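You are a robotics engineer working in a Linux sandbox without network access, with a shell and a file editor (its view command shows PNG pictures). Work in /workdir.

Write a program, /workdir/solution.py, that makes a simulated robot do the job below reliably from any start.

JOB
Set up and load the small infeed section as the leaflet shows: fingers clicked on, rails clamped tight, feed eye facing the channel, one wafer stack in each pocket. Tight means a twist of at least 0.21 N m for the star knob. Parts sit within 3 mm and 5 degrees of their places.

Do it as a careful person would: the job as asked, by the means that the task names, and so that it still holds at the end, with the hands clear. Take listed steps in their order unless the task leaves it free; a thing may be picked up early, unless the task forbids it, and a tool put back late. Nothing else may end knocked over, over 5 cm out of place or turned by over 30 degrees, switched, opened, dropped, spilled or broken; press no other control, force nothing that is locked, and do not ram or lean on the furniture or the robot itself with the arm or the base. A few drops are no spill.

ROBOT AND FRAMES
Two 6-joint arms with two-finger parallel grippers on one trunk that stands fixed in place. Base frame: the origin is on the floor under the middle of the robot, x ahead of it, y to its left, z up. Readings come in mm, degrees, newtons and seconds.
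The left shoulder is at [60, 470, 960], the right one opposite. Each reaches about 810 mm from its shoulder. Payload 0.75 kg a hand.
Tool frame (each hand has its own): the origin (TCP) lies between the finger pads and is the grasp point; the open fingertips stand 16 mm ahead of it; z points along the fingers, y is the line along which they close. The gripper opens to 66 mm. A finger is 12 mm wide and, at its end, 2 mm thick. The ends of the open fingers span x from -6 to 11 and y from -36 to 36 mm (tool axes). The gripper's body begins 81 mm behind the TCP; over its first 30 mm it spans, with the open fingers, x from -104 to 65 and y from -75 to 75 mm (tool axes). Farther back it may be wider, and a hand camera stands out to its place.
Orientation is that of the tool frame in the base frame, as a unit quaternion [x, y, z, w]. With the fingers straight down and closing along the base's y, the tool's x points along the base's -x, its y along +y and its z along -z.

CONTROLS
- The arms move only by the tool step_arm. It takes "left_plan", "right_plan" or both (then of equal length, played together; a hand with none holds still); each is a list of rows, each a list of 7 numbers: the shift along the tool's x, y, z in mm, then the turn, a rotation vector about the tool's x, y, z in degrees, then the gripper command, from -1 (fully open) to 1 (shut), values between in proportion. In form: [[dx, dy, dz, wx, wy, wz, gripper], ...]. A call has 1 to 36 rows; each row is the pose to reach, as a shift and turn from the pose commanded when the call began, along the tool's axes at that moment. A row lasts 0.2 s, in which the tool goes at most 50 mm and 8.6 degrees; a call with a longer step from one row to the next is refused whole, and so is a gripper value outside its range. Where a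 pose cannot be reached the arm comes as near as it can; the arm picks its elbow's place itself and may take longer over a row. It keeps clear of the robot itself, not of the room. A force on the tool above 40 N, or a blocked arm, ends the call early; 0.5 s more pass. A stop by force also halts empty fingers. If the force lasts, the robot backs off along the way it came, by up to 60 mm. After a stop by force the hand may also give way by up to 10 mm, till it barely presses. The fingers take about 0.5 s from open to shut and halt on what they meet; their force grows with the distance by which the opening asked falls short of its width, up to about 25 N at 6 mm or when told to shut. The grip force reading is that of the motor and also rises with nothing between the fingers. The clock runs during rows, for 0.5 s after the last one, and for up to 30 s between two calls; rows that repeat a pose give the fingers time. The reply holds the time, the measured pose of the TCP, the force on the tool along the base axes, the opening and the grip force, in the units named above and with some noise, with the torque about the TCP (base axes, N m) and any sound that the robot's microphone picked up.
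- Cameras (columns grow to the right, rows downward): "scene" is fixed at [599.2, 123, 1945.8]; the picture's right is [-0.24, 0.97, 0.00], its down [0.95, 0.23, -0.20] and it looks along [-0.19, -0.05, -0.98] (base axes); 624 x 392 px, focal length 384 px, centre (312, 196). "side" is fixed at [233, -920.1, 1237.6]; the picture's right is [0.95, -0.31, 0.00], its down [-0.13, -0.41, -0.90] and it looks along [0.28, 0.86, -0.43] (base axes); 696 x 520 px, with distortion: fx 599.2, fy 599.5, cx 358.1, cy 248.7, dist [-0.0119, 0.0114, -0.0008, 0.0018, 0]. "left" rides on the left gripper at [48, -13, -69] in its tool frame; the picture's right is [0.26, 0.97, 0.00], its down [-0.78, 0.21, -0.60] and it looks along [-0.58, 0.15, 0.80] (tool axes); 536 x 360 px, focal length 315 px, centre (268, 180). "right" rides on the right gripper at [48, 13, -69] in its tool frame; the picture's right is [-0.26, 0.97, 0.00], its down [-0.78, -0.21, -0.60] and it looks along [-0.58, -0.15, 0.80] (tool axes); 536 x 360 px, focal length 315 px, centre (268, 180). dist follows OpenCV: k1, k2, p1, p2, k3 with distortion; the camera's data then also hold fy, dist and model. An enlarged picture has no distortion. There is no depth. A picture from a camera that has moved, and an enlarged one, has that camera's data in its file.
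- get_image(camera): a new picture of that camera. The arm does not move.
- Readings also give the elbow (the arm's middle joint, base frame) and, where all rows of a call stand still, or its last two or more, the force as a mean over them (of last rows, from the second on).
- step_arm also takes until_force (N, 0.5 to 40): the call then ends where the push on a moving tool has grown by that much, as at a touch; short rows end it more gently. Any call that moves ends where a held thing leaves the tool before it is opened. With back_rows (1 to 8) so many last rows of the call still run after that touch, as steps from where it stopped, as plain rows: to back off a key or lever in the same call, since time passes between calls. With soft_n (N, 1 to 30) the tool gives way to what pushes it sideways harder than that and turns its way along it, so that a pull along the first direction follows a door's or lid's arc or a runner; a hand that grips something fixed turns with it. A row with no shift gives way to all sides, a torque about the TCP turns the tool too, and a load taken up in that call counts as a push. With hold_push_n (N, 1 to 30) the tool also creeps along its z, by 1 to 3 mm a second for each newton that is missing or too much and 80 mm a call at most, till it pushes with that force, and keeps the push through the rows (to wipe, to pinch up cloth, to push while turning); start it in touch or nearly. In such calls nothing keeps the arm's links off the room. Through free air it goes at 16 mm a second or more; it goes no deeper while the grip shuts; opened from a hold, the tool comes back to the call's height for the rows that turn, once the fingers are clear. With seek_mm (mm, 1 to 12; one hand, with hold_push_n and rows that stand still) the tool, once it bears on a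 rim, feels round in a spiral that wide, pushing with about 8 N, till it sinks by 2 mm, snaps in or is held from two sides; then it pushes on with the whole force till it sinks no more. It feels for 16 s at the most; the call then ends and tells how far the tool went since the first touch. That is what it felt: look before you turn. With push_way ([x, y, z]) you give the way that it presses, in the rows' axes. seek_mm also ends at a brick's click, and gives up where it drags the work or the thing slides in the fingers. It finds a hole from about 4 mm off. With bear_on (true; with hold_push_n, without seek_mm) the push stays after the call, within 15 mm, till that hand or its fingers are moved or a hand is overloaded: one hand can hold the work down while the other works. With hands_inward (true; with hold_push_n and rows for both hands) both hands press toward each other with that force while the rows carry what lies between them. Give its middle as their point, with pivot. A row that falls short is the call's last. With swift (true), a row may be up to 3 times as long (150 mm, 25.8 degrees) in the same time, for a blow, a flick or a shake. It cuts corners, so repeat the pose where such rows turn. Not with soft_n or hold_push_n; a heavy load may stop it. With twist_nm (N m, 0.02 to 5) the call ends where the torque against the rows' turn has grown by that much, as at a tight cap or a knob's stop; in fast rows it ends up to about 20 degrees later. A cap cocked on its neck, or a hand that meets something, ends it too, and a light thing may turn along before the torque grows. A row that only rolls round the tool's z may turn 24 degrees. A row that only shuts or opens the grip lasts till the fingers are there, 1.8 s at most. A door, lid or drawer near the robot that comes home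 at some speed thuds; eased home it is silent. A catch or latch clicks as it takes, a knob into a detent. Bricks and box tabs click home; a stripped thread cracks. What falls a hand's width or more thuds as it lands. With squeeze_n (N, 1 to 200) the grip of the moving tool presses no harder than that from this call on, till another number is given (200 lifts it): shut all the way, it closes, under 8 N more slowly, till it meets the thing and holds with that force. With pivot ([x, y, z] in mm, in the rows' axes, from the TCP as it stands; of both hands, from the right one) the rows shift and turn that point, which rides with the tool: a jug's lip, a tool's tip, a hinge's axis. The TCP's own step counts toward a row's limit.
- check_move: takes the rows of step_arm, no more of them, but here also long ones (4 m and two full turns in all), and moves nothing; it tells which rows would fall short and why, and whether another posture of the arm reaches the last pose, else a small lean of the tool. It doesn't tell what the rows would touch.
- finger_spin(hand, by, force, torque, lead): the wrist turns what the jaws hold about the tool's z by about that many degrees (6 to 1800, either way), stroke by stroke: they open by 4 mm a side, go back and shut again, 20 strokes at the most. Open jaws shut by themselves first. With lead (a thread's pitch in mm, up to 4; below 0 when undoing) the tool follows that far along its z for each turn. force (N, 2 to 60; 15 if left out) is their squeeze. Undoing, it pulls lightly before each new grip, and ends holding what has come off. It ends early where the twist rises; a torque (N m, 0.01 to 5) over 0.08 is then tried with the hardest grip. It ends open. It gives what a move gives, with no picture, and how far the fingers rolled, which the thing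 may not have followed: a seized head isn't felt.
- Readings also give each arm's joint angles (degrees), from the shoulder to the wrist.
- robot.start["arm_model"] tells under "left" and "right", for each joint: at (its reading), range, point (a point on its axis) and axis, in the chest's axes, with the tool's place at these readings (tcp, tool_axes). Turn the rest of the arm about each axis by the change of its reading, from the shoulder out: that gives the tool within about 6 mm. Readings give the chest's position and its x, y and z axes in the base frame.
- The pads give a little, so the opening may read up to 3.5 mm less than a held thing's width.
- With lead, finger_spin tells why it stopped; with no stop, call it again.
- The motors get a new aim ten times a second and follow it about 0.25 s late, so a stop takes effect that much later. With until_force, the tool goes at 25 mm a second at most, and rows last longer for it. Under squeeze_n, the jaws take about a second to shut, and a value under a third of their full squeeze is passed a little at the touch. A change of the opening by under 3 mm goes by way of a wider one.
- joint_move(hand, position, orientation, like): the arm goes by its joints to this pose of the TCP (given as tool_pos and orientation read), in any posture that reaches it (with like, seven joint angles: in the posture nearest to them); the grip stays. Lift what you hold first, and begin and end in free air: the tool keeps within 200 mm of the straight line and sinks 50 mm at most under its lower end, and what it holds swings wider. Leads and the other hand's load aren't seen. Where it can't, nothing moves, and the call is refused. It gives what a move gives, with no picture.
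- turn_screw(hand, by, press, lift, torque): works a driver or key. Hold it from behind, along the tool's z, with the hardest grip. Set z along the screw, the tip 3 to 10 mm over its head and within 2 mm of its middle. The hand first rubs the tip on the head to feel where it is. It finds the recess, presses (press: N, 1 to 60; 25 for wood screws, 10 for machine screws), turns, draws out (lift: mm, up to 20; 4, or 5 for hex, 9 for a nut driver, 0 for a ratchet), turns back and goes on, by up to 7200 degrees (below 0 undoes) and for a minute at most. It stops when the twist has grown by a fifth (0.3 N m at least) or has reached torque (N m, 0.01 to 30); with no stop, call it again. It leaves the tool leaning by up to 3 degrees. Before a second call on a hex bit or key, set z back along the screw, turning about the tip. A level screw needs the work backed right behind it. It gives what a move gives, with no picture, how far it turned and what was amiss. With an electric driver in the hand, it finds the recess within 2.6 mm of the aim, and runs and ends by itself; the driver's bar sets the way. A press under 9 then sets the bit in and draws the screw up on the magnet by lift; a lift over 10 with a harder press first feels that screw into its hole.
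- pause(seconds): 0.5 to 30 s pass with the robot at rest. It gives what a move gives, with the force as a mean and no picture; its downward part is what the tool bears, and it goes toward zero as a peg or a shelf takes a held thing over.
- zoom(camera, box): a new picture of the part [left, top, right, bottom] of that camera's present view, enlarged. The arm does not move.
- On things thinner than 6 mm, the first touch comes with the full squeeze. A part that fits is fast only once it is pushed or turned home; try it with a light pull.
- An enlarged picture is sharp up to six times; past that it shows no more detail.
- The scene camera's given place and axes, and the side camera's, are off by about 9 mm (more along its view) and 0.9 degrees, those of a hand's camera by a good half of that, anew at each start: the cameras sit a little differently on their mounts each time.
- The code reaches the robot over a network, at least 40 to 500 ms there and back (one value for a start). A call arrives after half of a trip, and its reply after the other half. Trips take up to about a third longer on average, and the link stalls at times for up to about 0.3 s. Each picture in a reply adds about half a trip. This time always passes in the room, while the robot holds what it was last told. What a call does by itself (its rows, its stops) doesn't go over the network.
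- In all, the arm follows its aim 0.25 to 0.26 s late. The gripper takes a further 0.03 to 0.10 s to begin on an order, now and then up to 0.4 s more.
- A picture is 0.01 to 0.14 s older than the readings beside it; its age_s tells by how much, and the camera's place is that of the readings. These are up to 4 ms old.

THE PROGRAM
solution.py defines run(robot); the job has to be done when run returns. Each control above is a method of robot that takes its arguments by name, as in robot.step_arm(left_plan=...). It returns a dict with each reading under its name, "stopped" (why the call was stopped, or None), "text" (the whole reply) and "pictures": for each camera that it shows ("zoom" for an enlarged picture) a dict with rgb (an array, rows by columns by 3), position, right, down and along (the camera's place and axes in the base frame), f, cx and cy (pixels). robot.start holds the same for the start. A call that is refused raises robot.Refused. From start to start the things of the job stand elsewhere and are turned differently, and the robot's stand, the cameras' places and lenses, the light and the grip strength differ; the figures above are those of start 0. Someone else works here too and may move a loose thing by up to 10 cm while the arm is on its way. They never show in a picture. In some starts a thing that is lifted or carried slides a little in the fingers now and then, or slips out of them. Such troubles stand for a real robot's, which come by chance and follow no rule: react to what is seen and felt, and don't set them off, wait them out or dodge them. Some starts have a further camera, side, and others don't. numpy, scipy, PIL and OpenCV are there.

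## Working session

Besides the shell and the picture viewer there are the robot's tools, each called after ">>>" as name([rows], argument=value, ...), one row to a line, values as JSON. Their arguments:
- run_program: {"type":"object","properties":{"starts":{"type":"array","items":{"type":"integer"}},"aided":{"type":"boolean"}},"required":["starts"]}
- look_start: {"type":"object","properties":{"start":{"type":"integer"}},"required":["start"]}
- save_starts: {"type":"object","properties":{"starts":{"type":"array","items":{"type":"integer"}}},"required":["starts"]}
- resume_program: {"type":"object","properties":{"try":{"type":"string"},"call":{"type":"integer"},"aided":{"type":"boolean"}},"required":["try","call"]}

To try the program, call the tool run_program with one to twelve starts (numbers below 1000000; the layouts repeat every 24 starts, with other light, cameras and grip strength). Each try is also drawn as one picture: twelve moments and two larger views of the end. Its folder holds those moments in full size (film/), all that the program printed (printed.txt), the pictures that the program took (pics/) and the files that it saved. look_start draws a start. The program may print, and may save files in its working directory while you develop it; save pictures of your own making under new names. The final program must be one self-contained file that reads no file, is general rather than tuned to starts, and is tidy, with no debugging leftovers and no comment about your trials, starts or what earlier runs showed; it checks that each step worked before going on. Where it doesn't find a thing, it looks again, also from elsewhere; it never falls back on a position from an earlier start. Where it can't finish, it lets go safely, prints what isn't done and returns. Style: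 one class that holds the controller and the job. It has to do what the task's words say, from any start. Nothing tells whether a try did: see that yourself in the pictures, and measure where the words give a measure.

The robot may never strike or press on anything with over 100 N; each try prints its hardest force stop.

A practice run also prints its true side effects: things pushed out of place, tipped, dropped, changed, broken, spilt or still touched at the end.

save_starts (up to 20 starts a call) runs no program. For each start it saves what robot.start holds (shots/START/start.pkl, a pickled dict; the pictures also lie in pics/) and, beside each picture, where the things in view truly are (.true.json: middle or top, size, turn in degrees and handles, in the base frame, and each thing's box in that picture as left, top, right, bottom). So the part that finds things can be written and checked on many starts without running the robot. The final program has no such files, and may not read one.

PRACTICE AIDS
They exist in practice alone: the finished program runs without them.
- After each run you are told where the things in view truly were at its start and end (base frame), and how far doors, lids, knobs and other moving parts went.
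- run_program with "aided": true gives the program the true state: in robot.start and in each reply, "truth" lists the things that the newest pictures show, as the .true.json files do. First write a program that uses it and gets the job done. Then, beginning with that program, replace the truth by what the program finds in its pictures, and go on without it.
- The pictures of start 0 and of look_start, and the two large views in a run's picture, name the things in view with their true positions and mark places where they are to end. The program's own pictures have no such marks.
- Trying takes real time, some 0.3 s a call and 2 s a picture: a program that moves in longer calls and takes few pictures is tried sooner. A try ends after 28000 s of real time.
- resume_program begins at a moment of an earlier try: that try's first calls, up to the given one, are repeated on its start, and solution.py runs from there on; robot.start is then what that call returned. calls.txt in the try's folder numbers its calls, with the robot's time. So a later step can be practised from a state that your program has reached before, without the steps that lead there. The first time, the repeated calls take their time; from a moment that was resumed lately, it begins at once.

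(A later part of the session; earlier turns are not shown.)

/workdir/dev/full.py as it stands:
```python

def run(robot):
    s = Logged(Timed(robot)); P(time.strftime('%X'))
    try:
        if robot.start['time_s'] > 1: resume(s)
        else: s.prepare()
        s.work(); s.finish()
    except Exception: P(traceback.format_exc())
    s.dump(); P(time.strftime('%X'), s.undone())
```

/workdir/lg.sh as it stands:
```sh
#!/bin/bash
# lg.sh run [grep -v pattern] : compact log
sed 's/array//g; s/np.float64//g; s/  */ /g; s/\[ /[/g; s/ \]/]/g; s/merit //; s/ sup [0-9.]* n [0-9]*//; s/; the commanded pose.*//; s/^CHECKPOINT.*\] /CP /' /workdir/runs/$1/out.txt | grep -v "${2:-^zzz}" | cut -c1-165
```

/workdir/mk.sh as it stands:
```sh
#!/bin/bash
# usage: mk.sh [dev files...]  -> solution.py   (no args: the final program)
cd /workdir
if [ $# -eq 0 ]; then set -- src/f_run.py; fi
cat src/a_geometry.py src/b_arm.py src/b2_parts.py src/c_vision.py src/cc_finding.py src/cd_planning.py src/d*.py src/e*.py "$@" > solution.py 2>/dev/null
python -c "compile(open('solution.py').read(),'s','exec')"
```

>>> run_program(starts=[1,3,7,12], aided=true)

```text
start 1: the program ran to its end; ended at 1010 s after 366 calls; force stops 0; side effects: none; picture: runs/037_start1/film.png
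truly, at the start (base frame, mm): short guide rail middle [301.0, -14.0, 749.0], turned -91.0 degrees; short guide rail middle [370.0, -16.0, 749.0], turned -90.0 degrees; small wafer stack middle [306.0, -524.0, 764.0], turned 66.0 degrees; small wafer stack middle [496.0, -342.0, 764.0], turned 104.0 degrees; small wafer stack middle [633.0, -380.0, 764.0], turned 158.0 degrees; small wafer stack middle [633.0, -135.0, 764.0], turned -68.0 degrees; small wafer stack middle [411.0, -540.0, 764.0], turned 174.0 degrees; small wafer stack middle [390.0, -396.0, 764.0], turned -9.0 degrees; pusher finger middle [672.0, 379.0, 764.0], turned -78.0 degrees; pusher finger middle [609.0, 334.0, 764.0], turned 101.0 degrees; pusher finger middle [508.0, 286.0, 764.0], turned 22.0 degrees; pusher finger middle [579.0, 380.0, 764.0], turned -4.0 degrees; pusher finger middle [317.0, 399.0, 764.0], turned 8.0 degrees; pusher finger middle [369.0, 392.0, 764.0], turned -72.0 degrees; pusher finger middle [448.0, 393.0, 764.0], turned 75.0 degrees; star knob middle [492.0, 331.0, 753.0], turned -83.0 degrees
truly, at the end (base frame, mm): short guide rail middle [301.0, -14.0, 749.0], turned -91.0 degrees; short guide rail middle [370.0, -16.0, 749.0], turned -90.0 degrees; small wafer stack middle [306.0, -524.0, 764.0], turned 66.0 degrees; small wafer stack middle [496.0, -342.0, 764.0], turned 104.0 degrees; small wafer stack middle [633.0, -380.0, 764.0], turned 158.0 degrees; small wafer stack middle [633.0, -135.0, 764.0], turned -68.0 degrees; small wafer stack middle [411.0, -540.0, 764.0], turned 174.0 degrees; small wafer stack middle [390.0, -396.0, 764.0], turned -9.0 degrees; pusher finger middle [505.0, 58.0, 795.0], turned -90.0 degrees; pusher finger middle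 [505.0, -20.0, 795.0], turned 90.0 degrees; pusher finger middle [508.0, 286.0, 764.0], turned 22.0 degrees; pusher finger middle [579.0, 380.0, 764.0], turned -4.0 degrees; pusher finger middle [505.0, -98.0, 795.0], turned 90.0 degrees; pusher finger middle [369.0, 392.0, 764.0], turned -72.0 degrees; pusher finger middle [449.0, 394.0, 764.0], turned 75.0 degrees; star knob middle [492.0, 331.0, 753.0], turned -83.0 degrees

start 3: the program ran to its end; ended at 769 s after 308 calls; force stops 0; side effects: none; picture: runs/037_start3/film.png
truly, at the start (base frame, mm): short guide rail middle [317.0, 49.0, 749.0], turned -90.0 degrees; short guide rail middle [413.0, 50.0, 749.0], turned -94.0 degrees; small wafer stack middle [356.0, -340.0, 764.0], turned -173.0 degrees; small wafer stack middle [453.0, -430.0, 764.0], turned -91.0 degrees; small wafer stack middle [361.0, -504.0, 764.0], turned -100.0 degrees; small wafer stack middle [541.0, -314.0, 764.0], turned 143.0 degrees; small wafer stack middle [653.0, -342.0, 764.0], turned -22.0 degrees; small wafer stack middle [464.0, -310.0, 764.0], turned -93.0 degrees; pusher finger middle [397.0, 407.0, 764.0], turned -9.0 degrees; pusher finger middle [635.0, 300.0, 764.0], turned 12.0 degrees; pusher finger middle [491.0, 469.0, 764.0], turned 126.0 degrees; pusher finger middle [495.0, 347.0, 764.0], turned 29.0 degrees; pusher finger middle [398.0, 333.0, 764.0], turned -104.0 degrees; pusher finger middle [450.0, 586.0, 764.0], turned -51.0 degrees; pusher finger middle [469.0, 386.0, 764.0], turned -12.0 degrees; star knob middle [390.0, 522.0, 753.0], turned 141.0 degrees
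truly, at the end (base frame, mm): short guide rail middle [317.0, 49.0, 749.0], turned -90.0 degrees; short guide rail middle [413.0, 50.0, 749.0], turned -94.0 degrees; small wafer stack middle [356.0, -340.0, 764.0], turned -173.0 degrees; small wafer stack middle [453.0, -430.0, 764.0], turned -91.0 degrees; small wafer stack middle [361.0, -504.0, 764.0], turned -100.0 degrees; small wafer stack middle [541.0, -314.0, 764.0], turned 143.0 degrees; small wafer stack middle [653.0, -342.0, 764.0], turned -22.0 degrees; small wafer stack middle [464.0, -310.0, 764.0], turned -93.0 degrees; pusher finger middle [397.0, 407.0, 764.0], turned -9.0 degrees; pusher finger middle [635.0, 300.0, 764.0], turned 12.0 degrees; pusher finger middle [555.0, 30.0, 795.0], turned -90.0 degrees; pusher finger middle [555.0, 108.0, 795.0], turned -91.0 degrees; pusher finger middle [398.0, 333.0, 764.0], turned -104.0 degrees; pusher finger middle [555.0, -48.0, 795.0], turned -90.0 degrees; pusher finger middle [469.0, 386.0, 764.0], turned -12.0 degrees; star knob middle [390.0, 522.0, 753.0], turned 141.0 degrees

start 7: the program ran to its end; ended at 849 s after 326 calls; force stops 0; side effects: none; picture: runs/037_start7/film.png
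truly, at the start (base frame, mm): short guide rail middle [353.0, -16.0, 749.0], turned -90.0 degrees; short guide rail middle [409.0, 26.0, 749.0], turned -90.0 degrees; small wafer stack middle [543.0, -322.0, 764.0], turned -49.0 degrees; small wafer stack middle [636.0, -399.0, 764.0], turned 65.0 degrees; small wafer stack middle [407.0, -483.0, 764.0], turned -117.0 degrees; small wafer stack middle [447.0, -401.0, 764.0], turned -162.0 degrees; small wafer stack middle [685.0, -63.0, 764.0], turned -72.0 degrees; small wafer stack middle [318.0, -405.0, 764.0], turned 74.0 degrees; pusher finger middle [534.0, 343.0, 764.0], turned -146.0 degrees; pusher finger middle [628.0, 336.0, 764.0], turned -93.0 degrees; pusher finger middle [368.0, 479.0, 764.0], turned -166.0 degrees; pusher finger middle [331.0, 364.0, 764.0], turned -19.0 degrees; pusher finger middle [395.0, 373.0, 764.0], turned 60.0 degrees; pusher finger middle [418.0, 553.0, 764.0], turned -40.0 degrees; pusher finger middle [484.0, 392.0, 764.0], turned -117.0 degrees; star knob middle [728.0, 316.0, 753.0], turned -53.0 degrees
truly, at the end (base frame, mm): short guide rail middle [353.0, -16.0, 749.0], turned -90.0 degrees; short guide rail middle [409.0, 26.0, 749.0], turned -90.0 degrees; small wafer stack middle [543.0, -322.0, 764.0], turned -49.0 degrees; small wafer stack middle [636.0, -399.0, 764.0], turned 65.0 degrees; small wafer stack middle [407.0, -483.0, 764.0], turned -117.0 degrees; small wafer stack middle [447.0, -401.0, 764.0], turned -162.0 degrees; small wafer stack middle [685.0, -63.0, 764.0], turned -72.0 degrees; small wafer stack middle [318.0, -405.0, 764.0], turned 74.0 degrees; pusher finger middle [534.0, 343.0, 764.0], turned -146.0 degrees; pusher finger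 middle [555.0, 30.0, 795.0], turned -90.0 degrees; pusher finger middle [368.0, 479.0, 764.0], turned -166.0 degrees; pusher finger middle [555.0, -48.0, 795.0], turned -90.0 degrees; pusher finger middle [555.0, 108.0, 795.0], turned 90.0 degrees; pusher finger middle [418.0, 553.0, 764.0], turned -40.0 degrees; pusher finger middle [484.0, 392.0, 764.0], turned -117.0 degrees; star knob middle [728.0, 316.0, 753.0], turned -53.0 degrees

start 12: the program ran to its end; ended at 739 s after 317 calls; force stops 0; side effects: none; picture: runs/037_start12/film.png
truly, at the start (base frame, mm): short guide rail middle [342.0, -137.0, 749.0], turned -88.0 degrees; short guide rail middle [409.0, -124.0, 749.0], turned -90.0 degrees; small wafer stack middle [560.0, -597.0, 764.0], turned 160.0 degrees; small wafer stack middle [335.0, -531.0, 764.0], turned 162.0 degrees; small wafer stack middle [470.0, -464.0, 764.0], turned -99.0 degrees; small wafer stack middle [439.0, -543.0, 764.0], turned -70.0 degrees; small wafer stack middle [669.0, -449.0, 764.0], turned -112.0 degrees; small wafer stack middle [723.0, -558.0, 764.0], turned 117.0 degrees; pusher finger middle [468.0, 37.0, 764.0], turned 60.0 degrees; pusher finger middle [291.0, 198.0, 764.0], turned -67.0 degrees; pusher finger middle [515.0, 208.0, 764.0], turned 85.0 degrees; pusher finger middle [640.0, 314.0, 764.0], turned 52.0 degrees; pusher finger middle [464.0, 273.0, 764.0], turned -172.0 degrees; pusher finger middle [447.0, 376.0, 764.0], turned 164.0 degrees; pusher finger middle [429.0, 338.0, 764.0], turned 171.0 degrees; star knob middle [590.0, 206.0, 753.0], turned -56.0 degrees
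truly, at the end (base frame, mm): short guide rail middle [342.0, -137.0, 749.0], turned -88.0 degrees; short guide rail middle [409.0, -124.0, 749.0], turned -90.0 degrees; small wafer stack middle [560.0, -597.0, 764.0], turned 160.0 degrees; small wafer stack middle [335.0, -531.0, 764.0], turned 162.0 degrees; small wafer stack middle [470.0, -464.0, 764.0], turned -99.0 degrees; small wafer stack middle [439.0, -543.0, 764.0], turned -70.0 degrees; small wafer stack middle [669.0, -449.0, 764.0], turned -112.0 degrees; small wafer stack middle [723.0, -558.0, 764.0], turned 117.0 degrees; pusher finger middle [468.0, 37.0, 764.0], turned 60.0 degrees; pusher finger middle [555.0, -198.0, 795.0], turned -90.0 degrees; pusher finger middle [515.0, 208.0, 764.0], turned 85.0 degrees; pusher finger middle [555.0, -120.0, 795.0], turned 90.0 degrees; pusher finger middle [555.0, -42.0, 795.0], turned 91.0 degrees; pusher finger middle [447.0, 376.0, 764.0], turned 164.0 degrees; pusher finger middle [429.0, 338.0, 764.0], turned 171.0 degrees; star knob middle [590.0, 206.0, 753.0], turned -56.0 degrees
```

```bash
cd /workdir; for r in 1 3 7 12; do echo == $r; ./lg.sh 037_start$r | awk '/DROPPED/{f=1} f' | grep 'FOUND\|DONE\|####\|Error\|scan\|ROUTE.*eye' | cut -c1-110 | sed 's/ scan v[0-9]* \[[0-9 ]*\] \([a-z]*\).*missing/ scan/' | paste -sd'|' | cut -c1-1300; done; ./mk.sh dev/debug.py dev/log.py dev/full.py
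```

```text
== 1
 scan [1, 0, 0, 0, 0] cpu 2.5| scan [1, 0, 0, 0, 0] cpu 2.0| scan [0, 0, 0, 0, 0] cpu 2.7|FOUND finger [463.1 -23.6 810.9] yaw 135.5 tilt 0.1 False|DONE finger| scan [0, 0, 0, 0, 0] cpu 4.8|FOUND finger [253.2 390. 750.9] yaw -147.1 tilt 100.6 True|#### PRINT mishap the left hand's grip has to be planned anew|FOUND finger [406.3 390.2 750.7] yaw -75.3 tilt 102.4 True|DONE finger| scan [1, 0, 0, 0, 0] cpu 2.4| scan [1, 0, 0, 0, 0] cpu 1.5| scan [1, 0, 0, 0, 0] cpu 2.7| scan [1, 0, 0, 0, 0] cpu 3.9| scan [1, 0, 0, 0, 0] cpu 3.0| scan [0, 0, 0, 0, 0] cpu 3.3| scan [0, 0, 0, 0, 0] cpu 2.2| scan [1, 0, 0, 0, 0] cpu 1.8| scan [0, 0, 0, 0, 0] cpu 3.6|FOUND finger [463.3 28.3 811.1] yaw 44.2 tilt 0.1 False|DONE finger| ROUTE [292 802] eye [409. 315. 757.] left tilt 20 head 1 w 18.8 [0. 0. 7.] -> None [464. 51. 803.] tilt 20 he| scan [0, 0, 0, 0, 0] cpu 0.9|FOUND eye [345.9 350.5 754.4] yaw 69.4 tilt 91.6 True| ROUTE [311 855] eye [346. 350. 755.] left tilt 32 head -15 w 23.3 [0. -3. 12.] -> None [464. 51. 803.] tilt 6| ROUTE [327 909] eye [464. 51. 803.] right tilt 45 head 75 w 27.4 [0. 0. 7.] -> 0 [592. -59. 820.] tilt 45 hea|DONE eye
== 3
 scan [1, 0, 0, 0, 0] cpu 2.2| scan [0, 0, 0, 0, 0] cpu 1.7|FOUND finger [510.5 144.2 810.8] yaw 135.2 tilt 0.2 False|DONE finger| scan [0, 0, 0, 0, 0] cpu 2.4|FOUND finger [478.9 530.2 750.6] yaw -57.0 tilt 100.1 True|DONE finger| scan [0, 0, 0, 0, 0] cpu 3.9|FOUND finger [509.1 71.1 810.9] yaw 105.2 tilt 0.1 False|DONE finger| ROUTE [248 607] eye [549. 407. 756.] left tilt 5 head 53 w 27.4 [0. 0. 7.] -> None [361. 5. 756.] tilt 5 head| scan [0, 0, 0, 0, 0] cpu 1.1|FOUND eye [479.1 459.6 748.9] yaw 82.4 tilt 90.7 True| ROUTE [267 651] eye [479. 460. 749.] left tilt 46 head 167 w 27.4 [1. -0. 11.] -> None [451. -15. 756.] tilt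 | ROUTE [279 694] eye [451. -15. 756.] right tilt 52 head 5 w 33.2 [0. 0. 7.] -> 0 [637. -15. 820.] tilt 52 hea|DONE eye
== 7
 scan [0, 0, 0, 0, 0] cpu 2.7|FOUND finger [512.6 31.9 810.7] yaw 45.7 tilt 0.1 False|DONE finger| scan [0, 0, 0, 0, 0] cpu 3.4|FOUND finger [389.4 422.7 747.6] yaw -67.0 tilt 89.8 True|DONE finger| scan [1, 0, 0, 0, 0] cpu 1.9| scan [1, 0, 0, 0, 0] cpu 3.0| scan [1, 0, 0, 0, 0] cpu 2.6| scan [0, 0, 0, 0, 0] cpu 3.6|FOUND finger [513. 78.2 809.8] yaw 45.4 tilt 0.2 False|DONE finger| ROUTE [250 648] eye [592. 386. 757.] left tilt 53 head -100 w 33.0 [1. -1. 11.] -> 0 [643. -4. 820.] tilt 54 | scan [0, 0, 0, 0, 0] cpu 1.1|FOUND eye [604.9 368.3 750.7] yaw -16.2 tilt 89.7 True| ROUTE [270 698] eye [605. 368. 750.] left tilt 4 head -58 w 27.4 [0. 0. 0.] -> None [396. 364. 749.] tilt 0 h| ROUTE [284 739] eye [396. 364. 749.] left tilt 45 head -135 w 27.4 [0. 0. 7.] -> None [514. 3. 802.] tilt 45 | ROUTE [297 779] eye [514. 3. 802.] right tilt 54 head 5 w 33.2 [0. 0. 7.] -> 0 [643. -4. 820.] tilt 53 head 3|DONE eye
== 12
 scan [1, 0, 0, 0, 0] cpu 2.2| scan [1, 0, 0, 0, 0] cpu 4.6| scan [0, 0, 0, 0, 0] cpu 2.8|FOUND finger [508.9 -50.1 809.1] yaw 44.3 tilt 0.2 False|DONE finger| scan [0, 0, 0, 0, 0] cpu 2.7|FOUND finger [356.6 162.9 748.7] yaw -16.6 tilt 100.8 True|DONE finger| scan [1, 0, 0, 0, 0] cpu 3.0| scan [0, 0, 0, 0, 0] cpu 2.6|FOUND finger [507.9 -28.3 809.7] yaw 135.5 tilt 0.1 False|DONE finger| ROUTE [264 599] eye [577. 292. 755.] left tilt 35 head -86 w 27.4 [0. 0. 7.] -> None [448. -50. 755.] tilt 35| scan [0, 0, 0, 0, 0] cpu 1.3|FOUND eye [649.3 297.6 747.5] yaw 55.9 tilt 90.5 True| ROUTE [280 633] eye [649. 298. 748.] left tilt 32 head 78 w 30.2 [3. -0. 13.] -> None [506. -50. 800.] tilt 6|#### PRINT mishap the left hand's grip has to be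 planned anew|FOUND eye [649.9 297.2 745.3] yaw -59.3 tilt 87.7 True| ROUTE [283 653] eye [650. 297. 745.] left tilt 29 head 79 w 30.2 [3. -0. 13.] -> None [506. -50. 800.] tilt 6| ROUTE [294 683] eye [506. -50. 800.] right tilt 30 head -0 w 27.4 [0. 0. 7.] -> 0 [634. -159. 818.] tilt 30 h|DONE eye
```

>>> run_program(starts=[24,29,34,38,25,31,39,5], aided=true)

```text
start 24: the program ran to its end; ended at 4045 s after 1964 calls; force stops 6, the hardest at 45 N; side effects: none; picture: runs/038_start24/film.png
truly, at the start (base frame, mm): short guide rail middle [377.0, -34.0, 749.0], turned -94.0 degrees; short guide rail middle [459.0, 10.0, 749.0], turned -90.0 degrees; small wafer stack middle [578.0, -315.0, 764.0], turned -43.0 degrees; small wafer stack middle [478.0, -369.0, 764.0], turned 111.0 degrees; small wafer stack middle [448.0, -478.0, 764.0], turned -47.0 degrees; small wafer stack middle [405.0, -347.0, 764.0], turned -89.0 degrees; small wafer stack middle [774.0, -312.0, 764.0], turned -152.0 degrees; small wafer stack middle [673.0, -373.0, 764.0], turned -14.0 degrees; pusher finger middle [655.0, 353.0, 764.0], turned -80.0 degrees; pusher finger middle [517.0, 495.0, 764.0], turned 12.0 degrees; pusher finger middle [747.0, 413.0, 764.0], turned 25.0 degrees; pusher finger middle [694.0, 295.0, 764.0], turned 61.0 degrees; pusher finger middle [378.0, 474.0, 764.0], turned -145.0 degrees; pusher finger middle [387.0, 337.0, 764.0], turned 129.0 degrees; pusher finger middle [520.0, 16.0, 764.0], turned 68.0 degrees; star knob middle [373.0, 389.0, 753.0], turned 138.0 degrees
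truly, at the end (base frame, mm): short guide rail middle [558.0, 29.0, 795.0], turned -90.0 degrees; short guide rail middle [652.0, 30.0, 795.0], turned -90.0 degrees; small wafer stack middle [578.0, -315.0, 764.0], turned -43.0 degrees; small wafer stack middle [478.0, -369.0, 764.0], turned 111.0 degrees; small wafer stack middle [448.0, -478.0, 764.0], turned -47.0 degrees; small wafer stack middle [376.0, -368.0, 764.0], turned -77.0 degrees; small wafer stack middle [774.0, -312.0, 764.0], turned -152.0 degrees; small wafer stack middle [669.0, -376.0, 764.0], turned -14.0 degrees; pusher finger middle [605.0, 108.0, 795.0], turned -90.0 degrees; pusher finger middle [605.0, 30.0, 795.0], turned -90.0 degrees; pusher finger middle [605.0, 186.0, 795.0], turned -89.0 degrees; pusher finger middle [605.0, 264.0, 795.0], turned 89.0 degrees; pusher finger middle [605.0, -126.0, 795.0], turned -91.0 degrees; pusher finger middle [605.0, -48.0, 795.0], turned -90.0 degrees; pusher finger middle [605.0, -204.0, 795.0], turned -94.0 degrees; star knob middle [651.0, -125.0, 817.0], turned 115.0 degrees

start 29: the program ran to its end; ended at 5319 s after 2579 calls; force stops 17, the hardest at 70 N; side effects: none; picture: runs/038_start29/film.png
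truly, at the start (base frame, mm): short guide rail middle [384.0, 113.0, 749.0], turned -94.0 degrees; short guide rail middle [459.0, 26.0, 749.0], turned -90.0 degrees; small wafer stack middle [642.0, -403.0, 764.0], turned -106.0 degrees; small wafer stack middle [434.0, -325.0, 764.0], turned 44.0 degrees; small wafer stack middle [567.0, -387.0, 764.0], turned 101.0 degrees; small wafer stack middle [449.0, -433.0, 764.0], turned -36.0 degrees; small wafer stack middle [661.0, -283.0, 764.0], turned 5.0 degrees; small wafer stack middle [525.0, -306.0, 764.0], turned 22.0 degrees; pusher finger middle [463.0, 351.0, 764.0], turned -135.0 degrees; pusher finger middle [588.0, 348.0, 764.0], turned -114.0 degrees; pusher finger middle [522.0, 311.0, 764.0], turned 49.0 degrees; pusher finger middle [419.0, 410.0, 764.0], turned 26.0 degrees; pusher finger middle [495.0, 401.0, 764.0], turned 97.0 degrees; pusher finger middle [745.0, 331.0, 764.0], turned 59.0 degrees; pusher finger middle [517.0, 165.0, 764.0], turned 135.0 degrees; star knob middle [639.0, 397.0, 753.0], turned -117.0 degrees
truly, at the end (base frame, mm): short guide rail middle [653.0, 31.0, 795.0], turned -90.0 degrees; short guide rail middle [558.0, 31.0, 795.0], turned -90.0 degrees; small wafer stack middle [641.0, -403.0, 764.0], turned -105.0 degrees; small wafer stack middle [434.0, -325.0, 764.0], turned 44.0 degrees; small wafer stack middle [567.0, -387.0, 764.0], turned 101.0 degrees; small wafer stack middle [449.0, -433.0, 764.0], turned -36.0 degrees; small wafer stack middle [661.0, -351.0, 764.0], turned -3.0 degrees; small wafer stack middle [525.0, -306.0, 764.0], turned 22.0 degrees; pusher finger middle [605.0, -48.0, 795.0], turned 90.0 degrees; pusher finger middle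 [605.0, -87.0, 777.0], turned -91.0 degrees; pusher finger middle [605.0, 186.0, 795.0], turned 90.0 degrees; pusher finger middle [605.0, 30.0, 795.0], turned 90.0 degrees; pusher finger middle [605.0, 108.0, 795.0], turned -90.0 degrees; pusher finger middle [605.0, -204.0, 795.0], turned -89.0 degrees; pusher finger middle [605.0, 264.0, 795.0], turned 90.0 degrees; star knob middle [651.0, 186.0, 817.0], turned -169.0 degrees

start 34: the program ran to its end; ended at 2864 s after 1264 calls; force stops 3, the hardest at 40 N; side effects: none; picture: runs/038_start34/film.png
truly, at the start (base frame, mm): short guide rail middle [342.0, 123.0, 749.0], turned -91.0 degrees; short guide rail middle [425.0, 5.0, 749.0], turned -94.0 degrees; small wafer stack middle [730.0, -346.0, 764.0], turned 113.0 degrees; small wafer stack middle [404.0, -295.0, 764.0], turned 33.0 degrees; small wafer stack middle [444.0, -378.0, 764.0], turned 0.0 degrees; small wafer stack middle [539.0, -350.0, 764.0], turned 163.0 degrees; small wafer stack middle [521.0, -255.0, 764.0], turned -104.0 degrees; small wafer stack middle [648.0, -237.0, 764.0], turned 152.0 degrees; pusher finger middle [755.0, 367.0, 764.0], turned 30.0 degrees; pusher finger middle [354.0, 572.0, 764.0], turned -63.0 degrees; pusher finger middle [543.0, 554.0, 764.0], turned -7.0 degrees; pusher finger middle [418.0, 363.0, 764.0], turned 154.0 degrees; pusher finger middle [632.0, 534.0, 764.0], turned -46.0 degrees; pusher finger middle [540.0, 389.0, 764.0], turned 60.0 degrees; pusher finger middle [287.0, 215.0, 764.0], turned -108.0 degrees; star knob middle [488.0, 481.0, 753.0], turned 38.0 degrees
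truly, at the end (base frame, mm): short guide rail middle [601.0, 80.0, 795.0], turned -90.0 degrees; short guide rail middle [508.0, 81.0, 795.0], turned -90.0 degrees; small wafer stack middle [555.0, 274.0, 808.0], turned -90.0 degrees; small wafer stack middle [555.0, 117.0, 809.0], turned -90.0 degrees; small wafer stack middle [555.0, 41.0, 808.0], turned -90.0 degrees; small wafer stack middle [555.0, 201.0, 809.0], turned 90.0 degrees; small wafer stack middle [555.0, -36.0, 808.0], turned -90.0 degrees; small wafer stack middle [555.0, -115.0, 809.0], turned -90.0 degrees; pusher finger middle [555.0, 314.0, 795.0], turned -89.0 degrees; pusher finger middle [555.0, 2.0, 795.0], turned 91.0 degrees; pusher finger middle [555.0, -154.0, 795.0], turned -90.0 degrees; pusher finger middle [555.0, 158.0, 795.0], turned 90.0 degrees; pusher finger middle [555.0, 80.0, 795.0], turned -91.0 degrees; pusher finger middle [555.0, 236.0, 795.0], turned 90.0 degrees; pusher finger middle [555.0, -76.0, 795.0], turned -90.0 degrees; star knob middle [602.0, -76.0, 817.0], turned 11.0 degrees

start 38: the program ran to its end; ended at 2311 s after 1073 calls; force stops 1, the hardest at 40 N; side effects: none; picture: runs/038_start38/film.png
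truly, at the start (base frame, mm): short guide rail middle [339.0, 97.0, 749.0], turned -92.0 degrees; short guide rail middle [418.0, 30.0, 749.0], turned -89.0 degrees; small wafer stack middle [410.0, -305.0, 764.0], turned 42.0 degrees; small wafer stack middle [328.0, -243.0, 764.0], turned 3.0 degrees; small wafer stack middle [480.0, -404.0, 764.0], turned -42.0 degrees; small wafer stack middle [559.0, -357.0, 764.0], turned 6.0 degrees; small wafer stack middle [690.0, -226.0, 764.0], turned 57.0 degrees; small wafer stack middle [758.0, -371.0, 764.0], turned -50.0 degrees; pusher finger middle [433.0, 398.0, 764.0], turned -180.0 degrees; pusher finger middle [608.0, 537.0, 764.0], turned 77.0 degrees; pusher finger middle [737.0, 477.0, 764.0], turned 57.0 degrees; pusher finger middle [545.0, 380.0, 764.0], turned 75.0 degrees; pusher finger middle [531.0, 504.0, 764.0], turned -129.0 degrees; pusher finger middle [598.0, 604.0, 764.0], turned 70.0 degrees; pusher finger middle [323.0, 446.0, 764.0], turned 98.0 degrees; star knob middle [495.0, 383.0, 753.0], turned 59.0 degrees
truly, at the end (base frame, mm): short guide rail middle [509.0, 81.0, 795.0], turned -90.0 degrees; short guide rail middle [601.0, 80.0, 795.0], turned -90.0 degrees; small wafer stack middle [555.0, 197.0, 808.0], turned -90.0 degrees; small wafer stack middle [555.0, 42.0, 809.0], turned 90.0 degrees; small wafer stack middle [555.0, -38.0, 808.0], turned -90.0 degrees; small wafer stack middle [555.0, 119.0, 808.0], turned 90.0 degrees; small wafer stack middle [555.0, 276.0, 808.0], turned 90.0 degrees; small wafer stack middle [555.0, -114.0, 808.0], turned 90.0 degrees; pusher finger middle [555.0, -76.0, 795.0], turned 90.0 degrees; pusher finger middle [555.0, 80.0,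 795.0], turned 90.0 degrees; pusher finger middle [555.0, -154.0, 795.0], turned 89.0 degrees; pusher finger middle [555.0, 314.0, 795.0], turned 90.0 degrees; pusher finger middle [555.0, 158.0, 795.0], turned -90.0 degrees; pusher finger middle [555.0, 236.0, 795.0], turned 90.0 degrees; pusher finger middle [555.0, 2.0, 795.0], turned -90.0 degrees; star knob middle [601.0, -75.0, 817.0], turned 93.0 degrees

start 25: the program ran to its end; ended at 2267 s after 1027 calls; force stops 0; side effects: none; picture: runs/038_start25/film.png
truly, at the start (base frame, mm): short guide rail middle [301.0, -13.0, 749.0], turned -91.0 degrees; short guide rail middle [370.0, -16.0, 749.0], turned -90.0 degrees; small wafer stack middle [306.0, -524.0, 764.0], turned 66.0 degrees; small wafer stack middle [496.0, -341.0, 764.0], turned 104.0 degrees; small wafer stack middle [633.0, -380.0, 764.0], turned 158.0 degrees; small wafer stack middle [633.0, -134.0, 764.0], turned -68.0 degrees; small wafer stack middle [411.0, -539.0, 764.0], turned 174.0 degrees; small wafer stack middle [390.0, -396.0, 764.0], turned -9.0 degrees; pusher finger middle [672.0, 379.0, 764.0], turned -78.0 degrees; pusher finger middle [609.0, 334.0, 764.0], turned 101.0 degrees; pusher finger middle [508.0, 286.0, 764.0], turned 22.0 degrees; pusher finger middle [578.0, 380.0, 764.0], turned -4.0 degrees; pusher finger middle [317.0, 399.0, 764.0], turned 8.0 degrees; pusher finger middle [369.0, 392.0, 764.0], turned -72.0 degrees; pusher finger middle [448.0, 393.0, 764.0], turned 75.0 degrees; star knob middle [492.0, 331.0, 753.0], turned -83.0 degrees
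truly, at the end (base frame, mm): short guide rail middle [551.0, -20.0, 795.0], turned -90.0 degrees; short guide rail middle [459.0, -20.0, 795.0], turned -90.0 degrees; small wafer stack middle [505.0, 19.0, 809.0], turned 90.0 degrees; small wafer stack middle [505.0, -59.0, 808.0], turned 90.0 degrees; small wafer stack middle [505.0, 174.0, 808.0], turned -90.0 degrees; small wafer stack middle [505.0, -215.0, 809.0], turned -90.0 degrees; small wafer stack middle [505.0, 97.0, 808.0], turned 90.0 degrees; small wafer stack middle [505.0, -136.0, 809.0], turned -89.0 degrees; pusher finger middle [505.0, 58.0, 795.0], turned -90.0 degrees; pusher finger middle [505.0, -254.0, 795.0], turned 91.0 degrees; pusher finger middle [505.0, 214.0, 795.0], turned 90.0 degrees; pusher finger middle [505.0, 136.0, 795.0], turned -90.0 degrees; pusher finger middle [505.0, -98.0, 795.0], turned -90.0 degrees; pusher finger middle [505.0, -176.0, 795.0], turned 91.0 degrees; pusher finger middle [505.0, -20.0, 795.0], turned 89.0 degrees; star knob middle [459.0, 137.0, 817.0], turned 27.0 degrees

start 31: the program ran to its end; ended at 2404 s after 1066 calls; force stops 0; side effects: none; picture: runs/038_start31/film.png
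truly, at the start (base frame, mm): short guide rail middle [353.0, -16.0, 749.0], turned -90.0 degrees; short guide rail middle [409.0, 26.0, 749.0], turned -90.0 degrees; small wafer stack middle [543.0, -322.0, 764.0], turned -49.0 degrees; small wafer stack middle [636.0, -399.0, 764.0], turned 65.0 degrees; small wafer stack middle [407.0, -483.0, 764.0], turned -117.0 degrees; small wafer stack middle [447.0, -401.0, 764.0], turned -162.0 degrees; small wafer stack middle [685.0, -63.0, 764.0], turned -72.0 degrees; small wafer stack middle [318.0, -405.0, 764.0], turned 74.0 degrees; pusher finger middle [534.0, 343.0, 764.0], turned -146.0 degrees; pusher finger middle [628.0, 336.0, 764.0], turned -93.0 degrees; pusher finger middle [368.0, 479.0, 764.0], turned -166.0 degrees; pusher finger middle [331.0, 364.0, 764.0], turned -19.0 degrees; pusher finger middle [395.0, 373.0, 764.0], turned 60.0 degrees; pusher finger middle [418.0, 553.0, 764.0], turned -40.0 degrees; pusher finger middle [484.0, 392.0, 764.0], turned -117.0 degrees; star knob middle [728.0, 316.0, 753.0], turned -53.0 degrees
truly, at the end (base frame, mm): short guide rail middle [601.0, 29.0, 795.0], turned -90.0 degrees; short guide rail middle [509.0, 29.0, 795.0], turned -90.0 degrees; small wafer stack middle [555.0, -86.0, 808.0], turned 90.0 degrees; small wafer stack middle [555.0, 225.0, 808.0], turned -90.0 degrees; small wafer stack middle [555.0, 71.0, 809.0], turned 90.0 degrees; small wafer stack middle [555.0, 148.0, 809.0], turned 90.0 degrees; small wafer stack middle [555.0, -165.0, 809.0], turned -89.0 degrees; small wafer stack middle [555.0, -10.0, 808.0], turned -90.0 degrees; pusher finger middle [555.0, -204.0, 795.0], turned -87.0 degrees; pusher finger middle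 [555.0, 264.0, 795.0], turned -91.0 degrees; pusher finger middle [555.0, -126.0, 795.0], turned -90.0 degrees; pusher finger middle [555.0, -48.0, 795.0], turned 90.0 degrees; pusher finger middle [555.0, 186.0, 795.0], turned 90.0 degrees; pusher finger middle [555.0, 30.0, 795.0], turned 90.0 degrees; pusher finger middle [555.0, 108.0, 795.0], turned -90.0 degrees; star knob middle [509.0, -126.0, 817.0], turned 27.0 degrees

start 39: the program ran to its end; ended at 2130 s after 957 calls; force stops 0; side effects: none; picture: runs/038_start39/film.png
truly, at the start (base frame, mm): short guide rail middle [282.0, -28.0, 749.0], turned -86.0 degrees; short guide rail middle [373.0, -71.0, 749.0], turned -91.0 degrees; small wafer stack middle [400.0, -420.0, 764.0], turned 167.0 degrees; small wafer stack middle [626.0, -391.0, 764.0], turned -18.0 degrees; small wafer stack middle [318.0, -373.0, 764.0], turned -125.0 degrees; small wafer stack middle [650.0, -307.0, 764.0], turned 57.0 degrees; small wafer stack middle [484.0, -339.0, 764.0], turned -38.0 degrees; small wafer stack middle [296.0, -499.0, 764.0], turned 92.0 degrees; pusher finger middle [316.0, 388.0, 764.0], turned -145.0 degrees; pusher finger middle [483.0, 362.0, 764.0], turned 168.0 degrees; pusher finger middle [529.0, 372.0, 764.0], turned -170.0 degrees; pusher finger middle [316.0, 304.0, 764.0], turned 3.0 degrees; pusher finger middle [714.0, 490.0, 764.0], turned 115.0 degrees; pusher finger middle [524.0, 328.0, 764.0], turned -104.0 degrees; pusher finger middle [649.0, 80.0, 764.0], turned -67.0 degrees; star knob middle [572.0, 445.0, 753.0], turned -178.0 degrees
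truly, at the end (base frame, mm): short guide rail middle [552.0, 29.0, 795.0], turned -90.0 degrees; short guide rail middle [458.0, 30.0, 795.0], turned -90.0 degrees; small wafer stack middle [505.0, 146.0, 809.0], turned 90.0 degrees; small wafer stack middle [505.0, -165.0, 808.0], turned -90.0 degrees; small wafer stack middle [505.0, -87.0, 808.0], turned -90.0 degrees; small wafer stack middle [504.0, 224.0, 809.0], turned -89.0 degrees; small wafer stack middle [505.0, -8.0, 809.0], turned 90.0 degrees; small wafer stack middle [505.0, 70.0, 809.0], turned -89.0 degrees; pusher finger middle [505.0, -48.0, 795.0], turned -90.0 degrees; pusher finger middle [505.0, 108.0, 795.0], turned 90.0 degrees; pusher finger middle [505.0, 186.0, 795.0], turned -91.0 degrees; pusher finger middle [505.0, 30.0, 795.0], turned 90.0 degrees; pusher finger middle [505.0, -126.0, 795.0], turned 91.0 degrees; pusher finger middle [505.0, -204.0, 795.0], turned -89.0 degrees; pusher finger middle [505.0, 264.0, 795.0], turned -90.0 degrees; star knob middle [459.0, 185.0, 817.0], turned -75.0 degrees

start 5: the program ran to its end; ended at 5909 s after 3219 calls; force stops 7, the hardest at 47 N; side effects: none; picture: runs/038_start5/film.png
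truly, at the start (base frame, mm): short guide rail middle [384.0, 113.0, 749.0], turned -94.0 degrees; short guide rail middle [459.0, 26.0, 749.0], turned -90.0 degrees; small wafer stack middle [642.0, -402.0, 764.0], turned -106.0 degrees; small wafer stack middle [435.0, -324.0, 764.0], turned 44.0 degrees; small wafer stack middle [567.0, -386.0, 764.0], turned 101.0 degrees; small wafer stack middle [450.0, -433.0, 764.0], turned -36.0 degrees; small wafer stack middle [661.0, -283.0, 764.0], turned 5.0 degrees; small wafer stack middle [525.0, -306.0, 764.0], turned 22.0 degrees; pusher finger middle [463.0, 351.0, 764.0], turned -135.0 degrees; pusher finger middle [588.0, 349.0, 764.0], turned -114.0 degrees; pusher finger middle [521.0, 311.0, 764.0], turned 49.0 degrees; pusher finger middle [419.0, 410.0, 764.0], turned 26.0 degrees; pusher finger middle [494.0, 401.0, 764.0], turned 97.0 degrees; pusher finger middle [745.0, 331.0, 764.0], turned 59.0 degrees; pusher finger middle [517.0, 165.0, 764.0], turned 135.0 degrees; star knob middle [639.0, 397.0, 753.0], turned -117.0 degrees
truly, at the end (base frame, mm): short guide rail middle [652.0, 31.0, 795.0], turned -90.0 degrees; short guide rail middle [558.0, 31.0, 795.0], turned -90.0 degrees; small wafer stack middle [642.0, -402.0, 764.0], turned -106.0 degrees; small wafer stack middle [435.0, -324.0, 764.0], turned 44.0 degrees; small wafer stack middle [567.0, -386.0, 764.0], turned 101.0 degrees; small wafer stack middle [450.0, -433.0, 764.0], turned -36.0 degrees; small wafer stack middle [661.0, -283.0, 764.0], turned 5.0 degrees; small wafer stack middle [525.0, -306.0, 764.0], turned 22.0 degrees; pusher finger middle [605.0, -48.0, 795.0], turned 90.0 degrees; pusher finger middle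 [605.0, -87.0, 778.0], turned -90.0 degrees; pusher finger middle [605.0, 186.0, 795.0], turned 90.0 degrees; pusher finger middle [605.0, 30.0, 795.0], turned 91.0 degrees; pusher finger middle [605.0, 108.0, 795.0], turned -90.0 degrees; pusher finger middle [605.0, -204.0, 795.0], turned -90.0 degrees; pusher finger middle [605.0, 264.0, 795.0], turned 90.0 degrees; star knob middle [639.0, 397.0, 753.0], turned -117.0 degrees
```

```bash
cd /workdir; for r in 24 29 5 34 38 25 31 39; do echo == $r; grep '####\|Error' runs/038_start$r/out.txt | sed 's/#### PRINT Trying again: //' | uniq -c | head -12| tr -s ' ' | paste -sd'|'; done; ./lg.sh 038_start5 | grep -n "pop'\|^CP\|passed its" | sed 's/stopped in row//; s/the force on.*//' | head -50 | paste -sd'|'
```

```text
== 24
 2 a knob does not run down tight| 1 the knob is no longer where it was| 1 the eye is not true in its place| 8 there is no way to bring the eye to its place| 1 not all parts are to be found| 2 there is no way to bring the eye to its place
== 29
 1 the rail slipped out of the right hand| 1 the knob is no longer where it was| 2 a knob does not run down tight| 1 the finger is not true in its place| 7 not all parts are to be found| 6 a knob does not run down tight| 4 not all parts are to be found| 2 a knob does not run down tight
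== 5
 1 the knob is no longer where it was| 2 a knob does not run down tight| 1 the finger is not true in its place| 5 not all parts are to be found| 1 a knob does not run down tight| 1 the right hand did not get round the knob| 1 a knob does not run down tight| 2 not all parts are to be found| 1 a knob does not run down tight| 3 not all parts are to be found| 1 a knob does not run down tight| 1 the right hand did not get round the knob
== 34
 1 the rail slipped out of the left hand| 1 the rail slipped out of the right hand| 1 the stack slipped out of the left hand
== 38

== 25
 1 the eye is no longer where it was
== 31

== 39
 1 the knob is no longer where it was
46:CP 134 308.3|62:CP 167 388.8|79:CP 205 480.0|90:CP 229 535.0|106:CP 265 617.8|117:CP 287 663.3|133:CP 322 740.5|149:CP 355 810.5|158: ! [386 874] ['heard: pop']|162:CP 391 881.3|166:CP 402 908.1|178:CP 442 982.0|186: ! [459 1025] [' 1 (left hand): |191:CP 465 1035.5|222:CP 578 1285.4|229:CP 586 1299.1|254:CP 637 1404.1|352:CP 887 1770.9|436: ! [1060 1965] ['heard: pop']|440: ! [1065 1971] [' 11 (right hand): |448: ! [1080 1992] [' 6 (right hand): |459:CP 1097 2012.8|464:CP 1105 2028.4|513:CP 1196 2274.3|539:CP 1248 2459.3|566:CP 1300 2632.8|627:CP 1421 2930.1|666:CP 1499 3138.1|689:CP 1557 3275.7|692:CP 1569 3294.6|695:CP 1584 3324.9|698:CP 1599 3347.8|701:CP 1612 3367.6|704:CP 1624 3386.1|802:CP 1873 3671.3|815:CP 1895 3691.3|860:CP 1985 3802.8|918:CP 2098 4079.5|961:CP 2175 4288.3|1143:CP 2554 4703.7|1197:CP 2658 4953.3|1242:CP 2742 5152.3|1280:CP 2815 5355.6|1410:CP 3119 5778.6|1423:CP 3141 5798.3
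```

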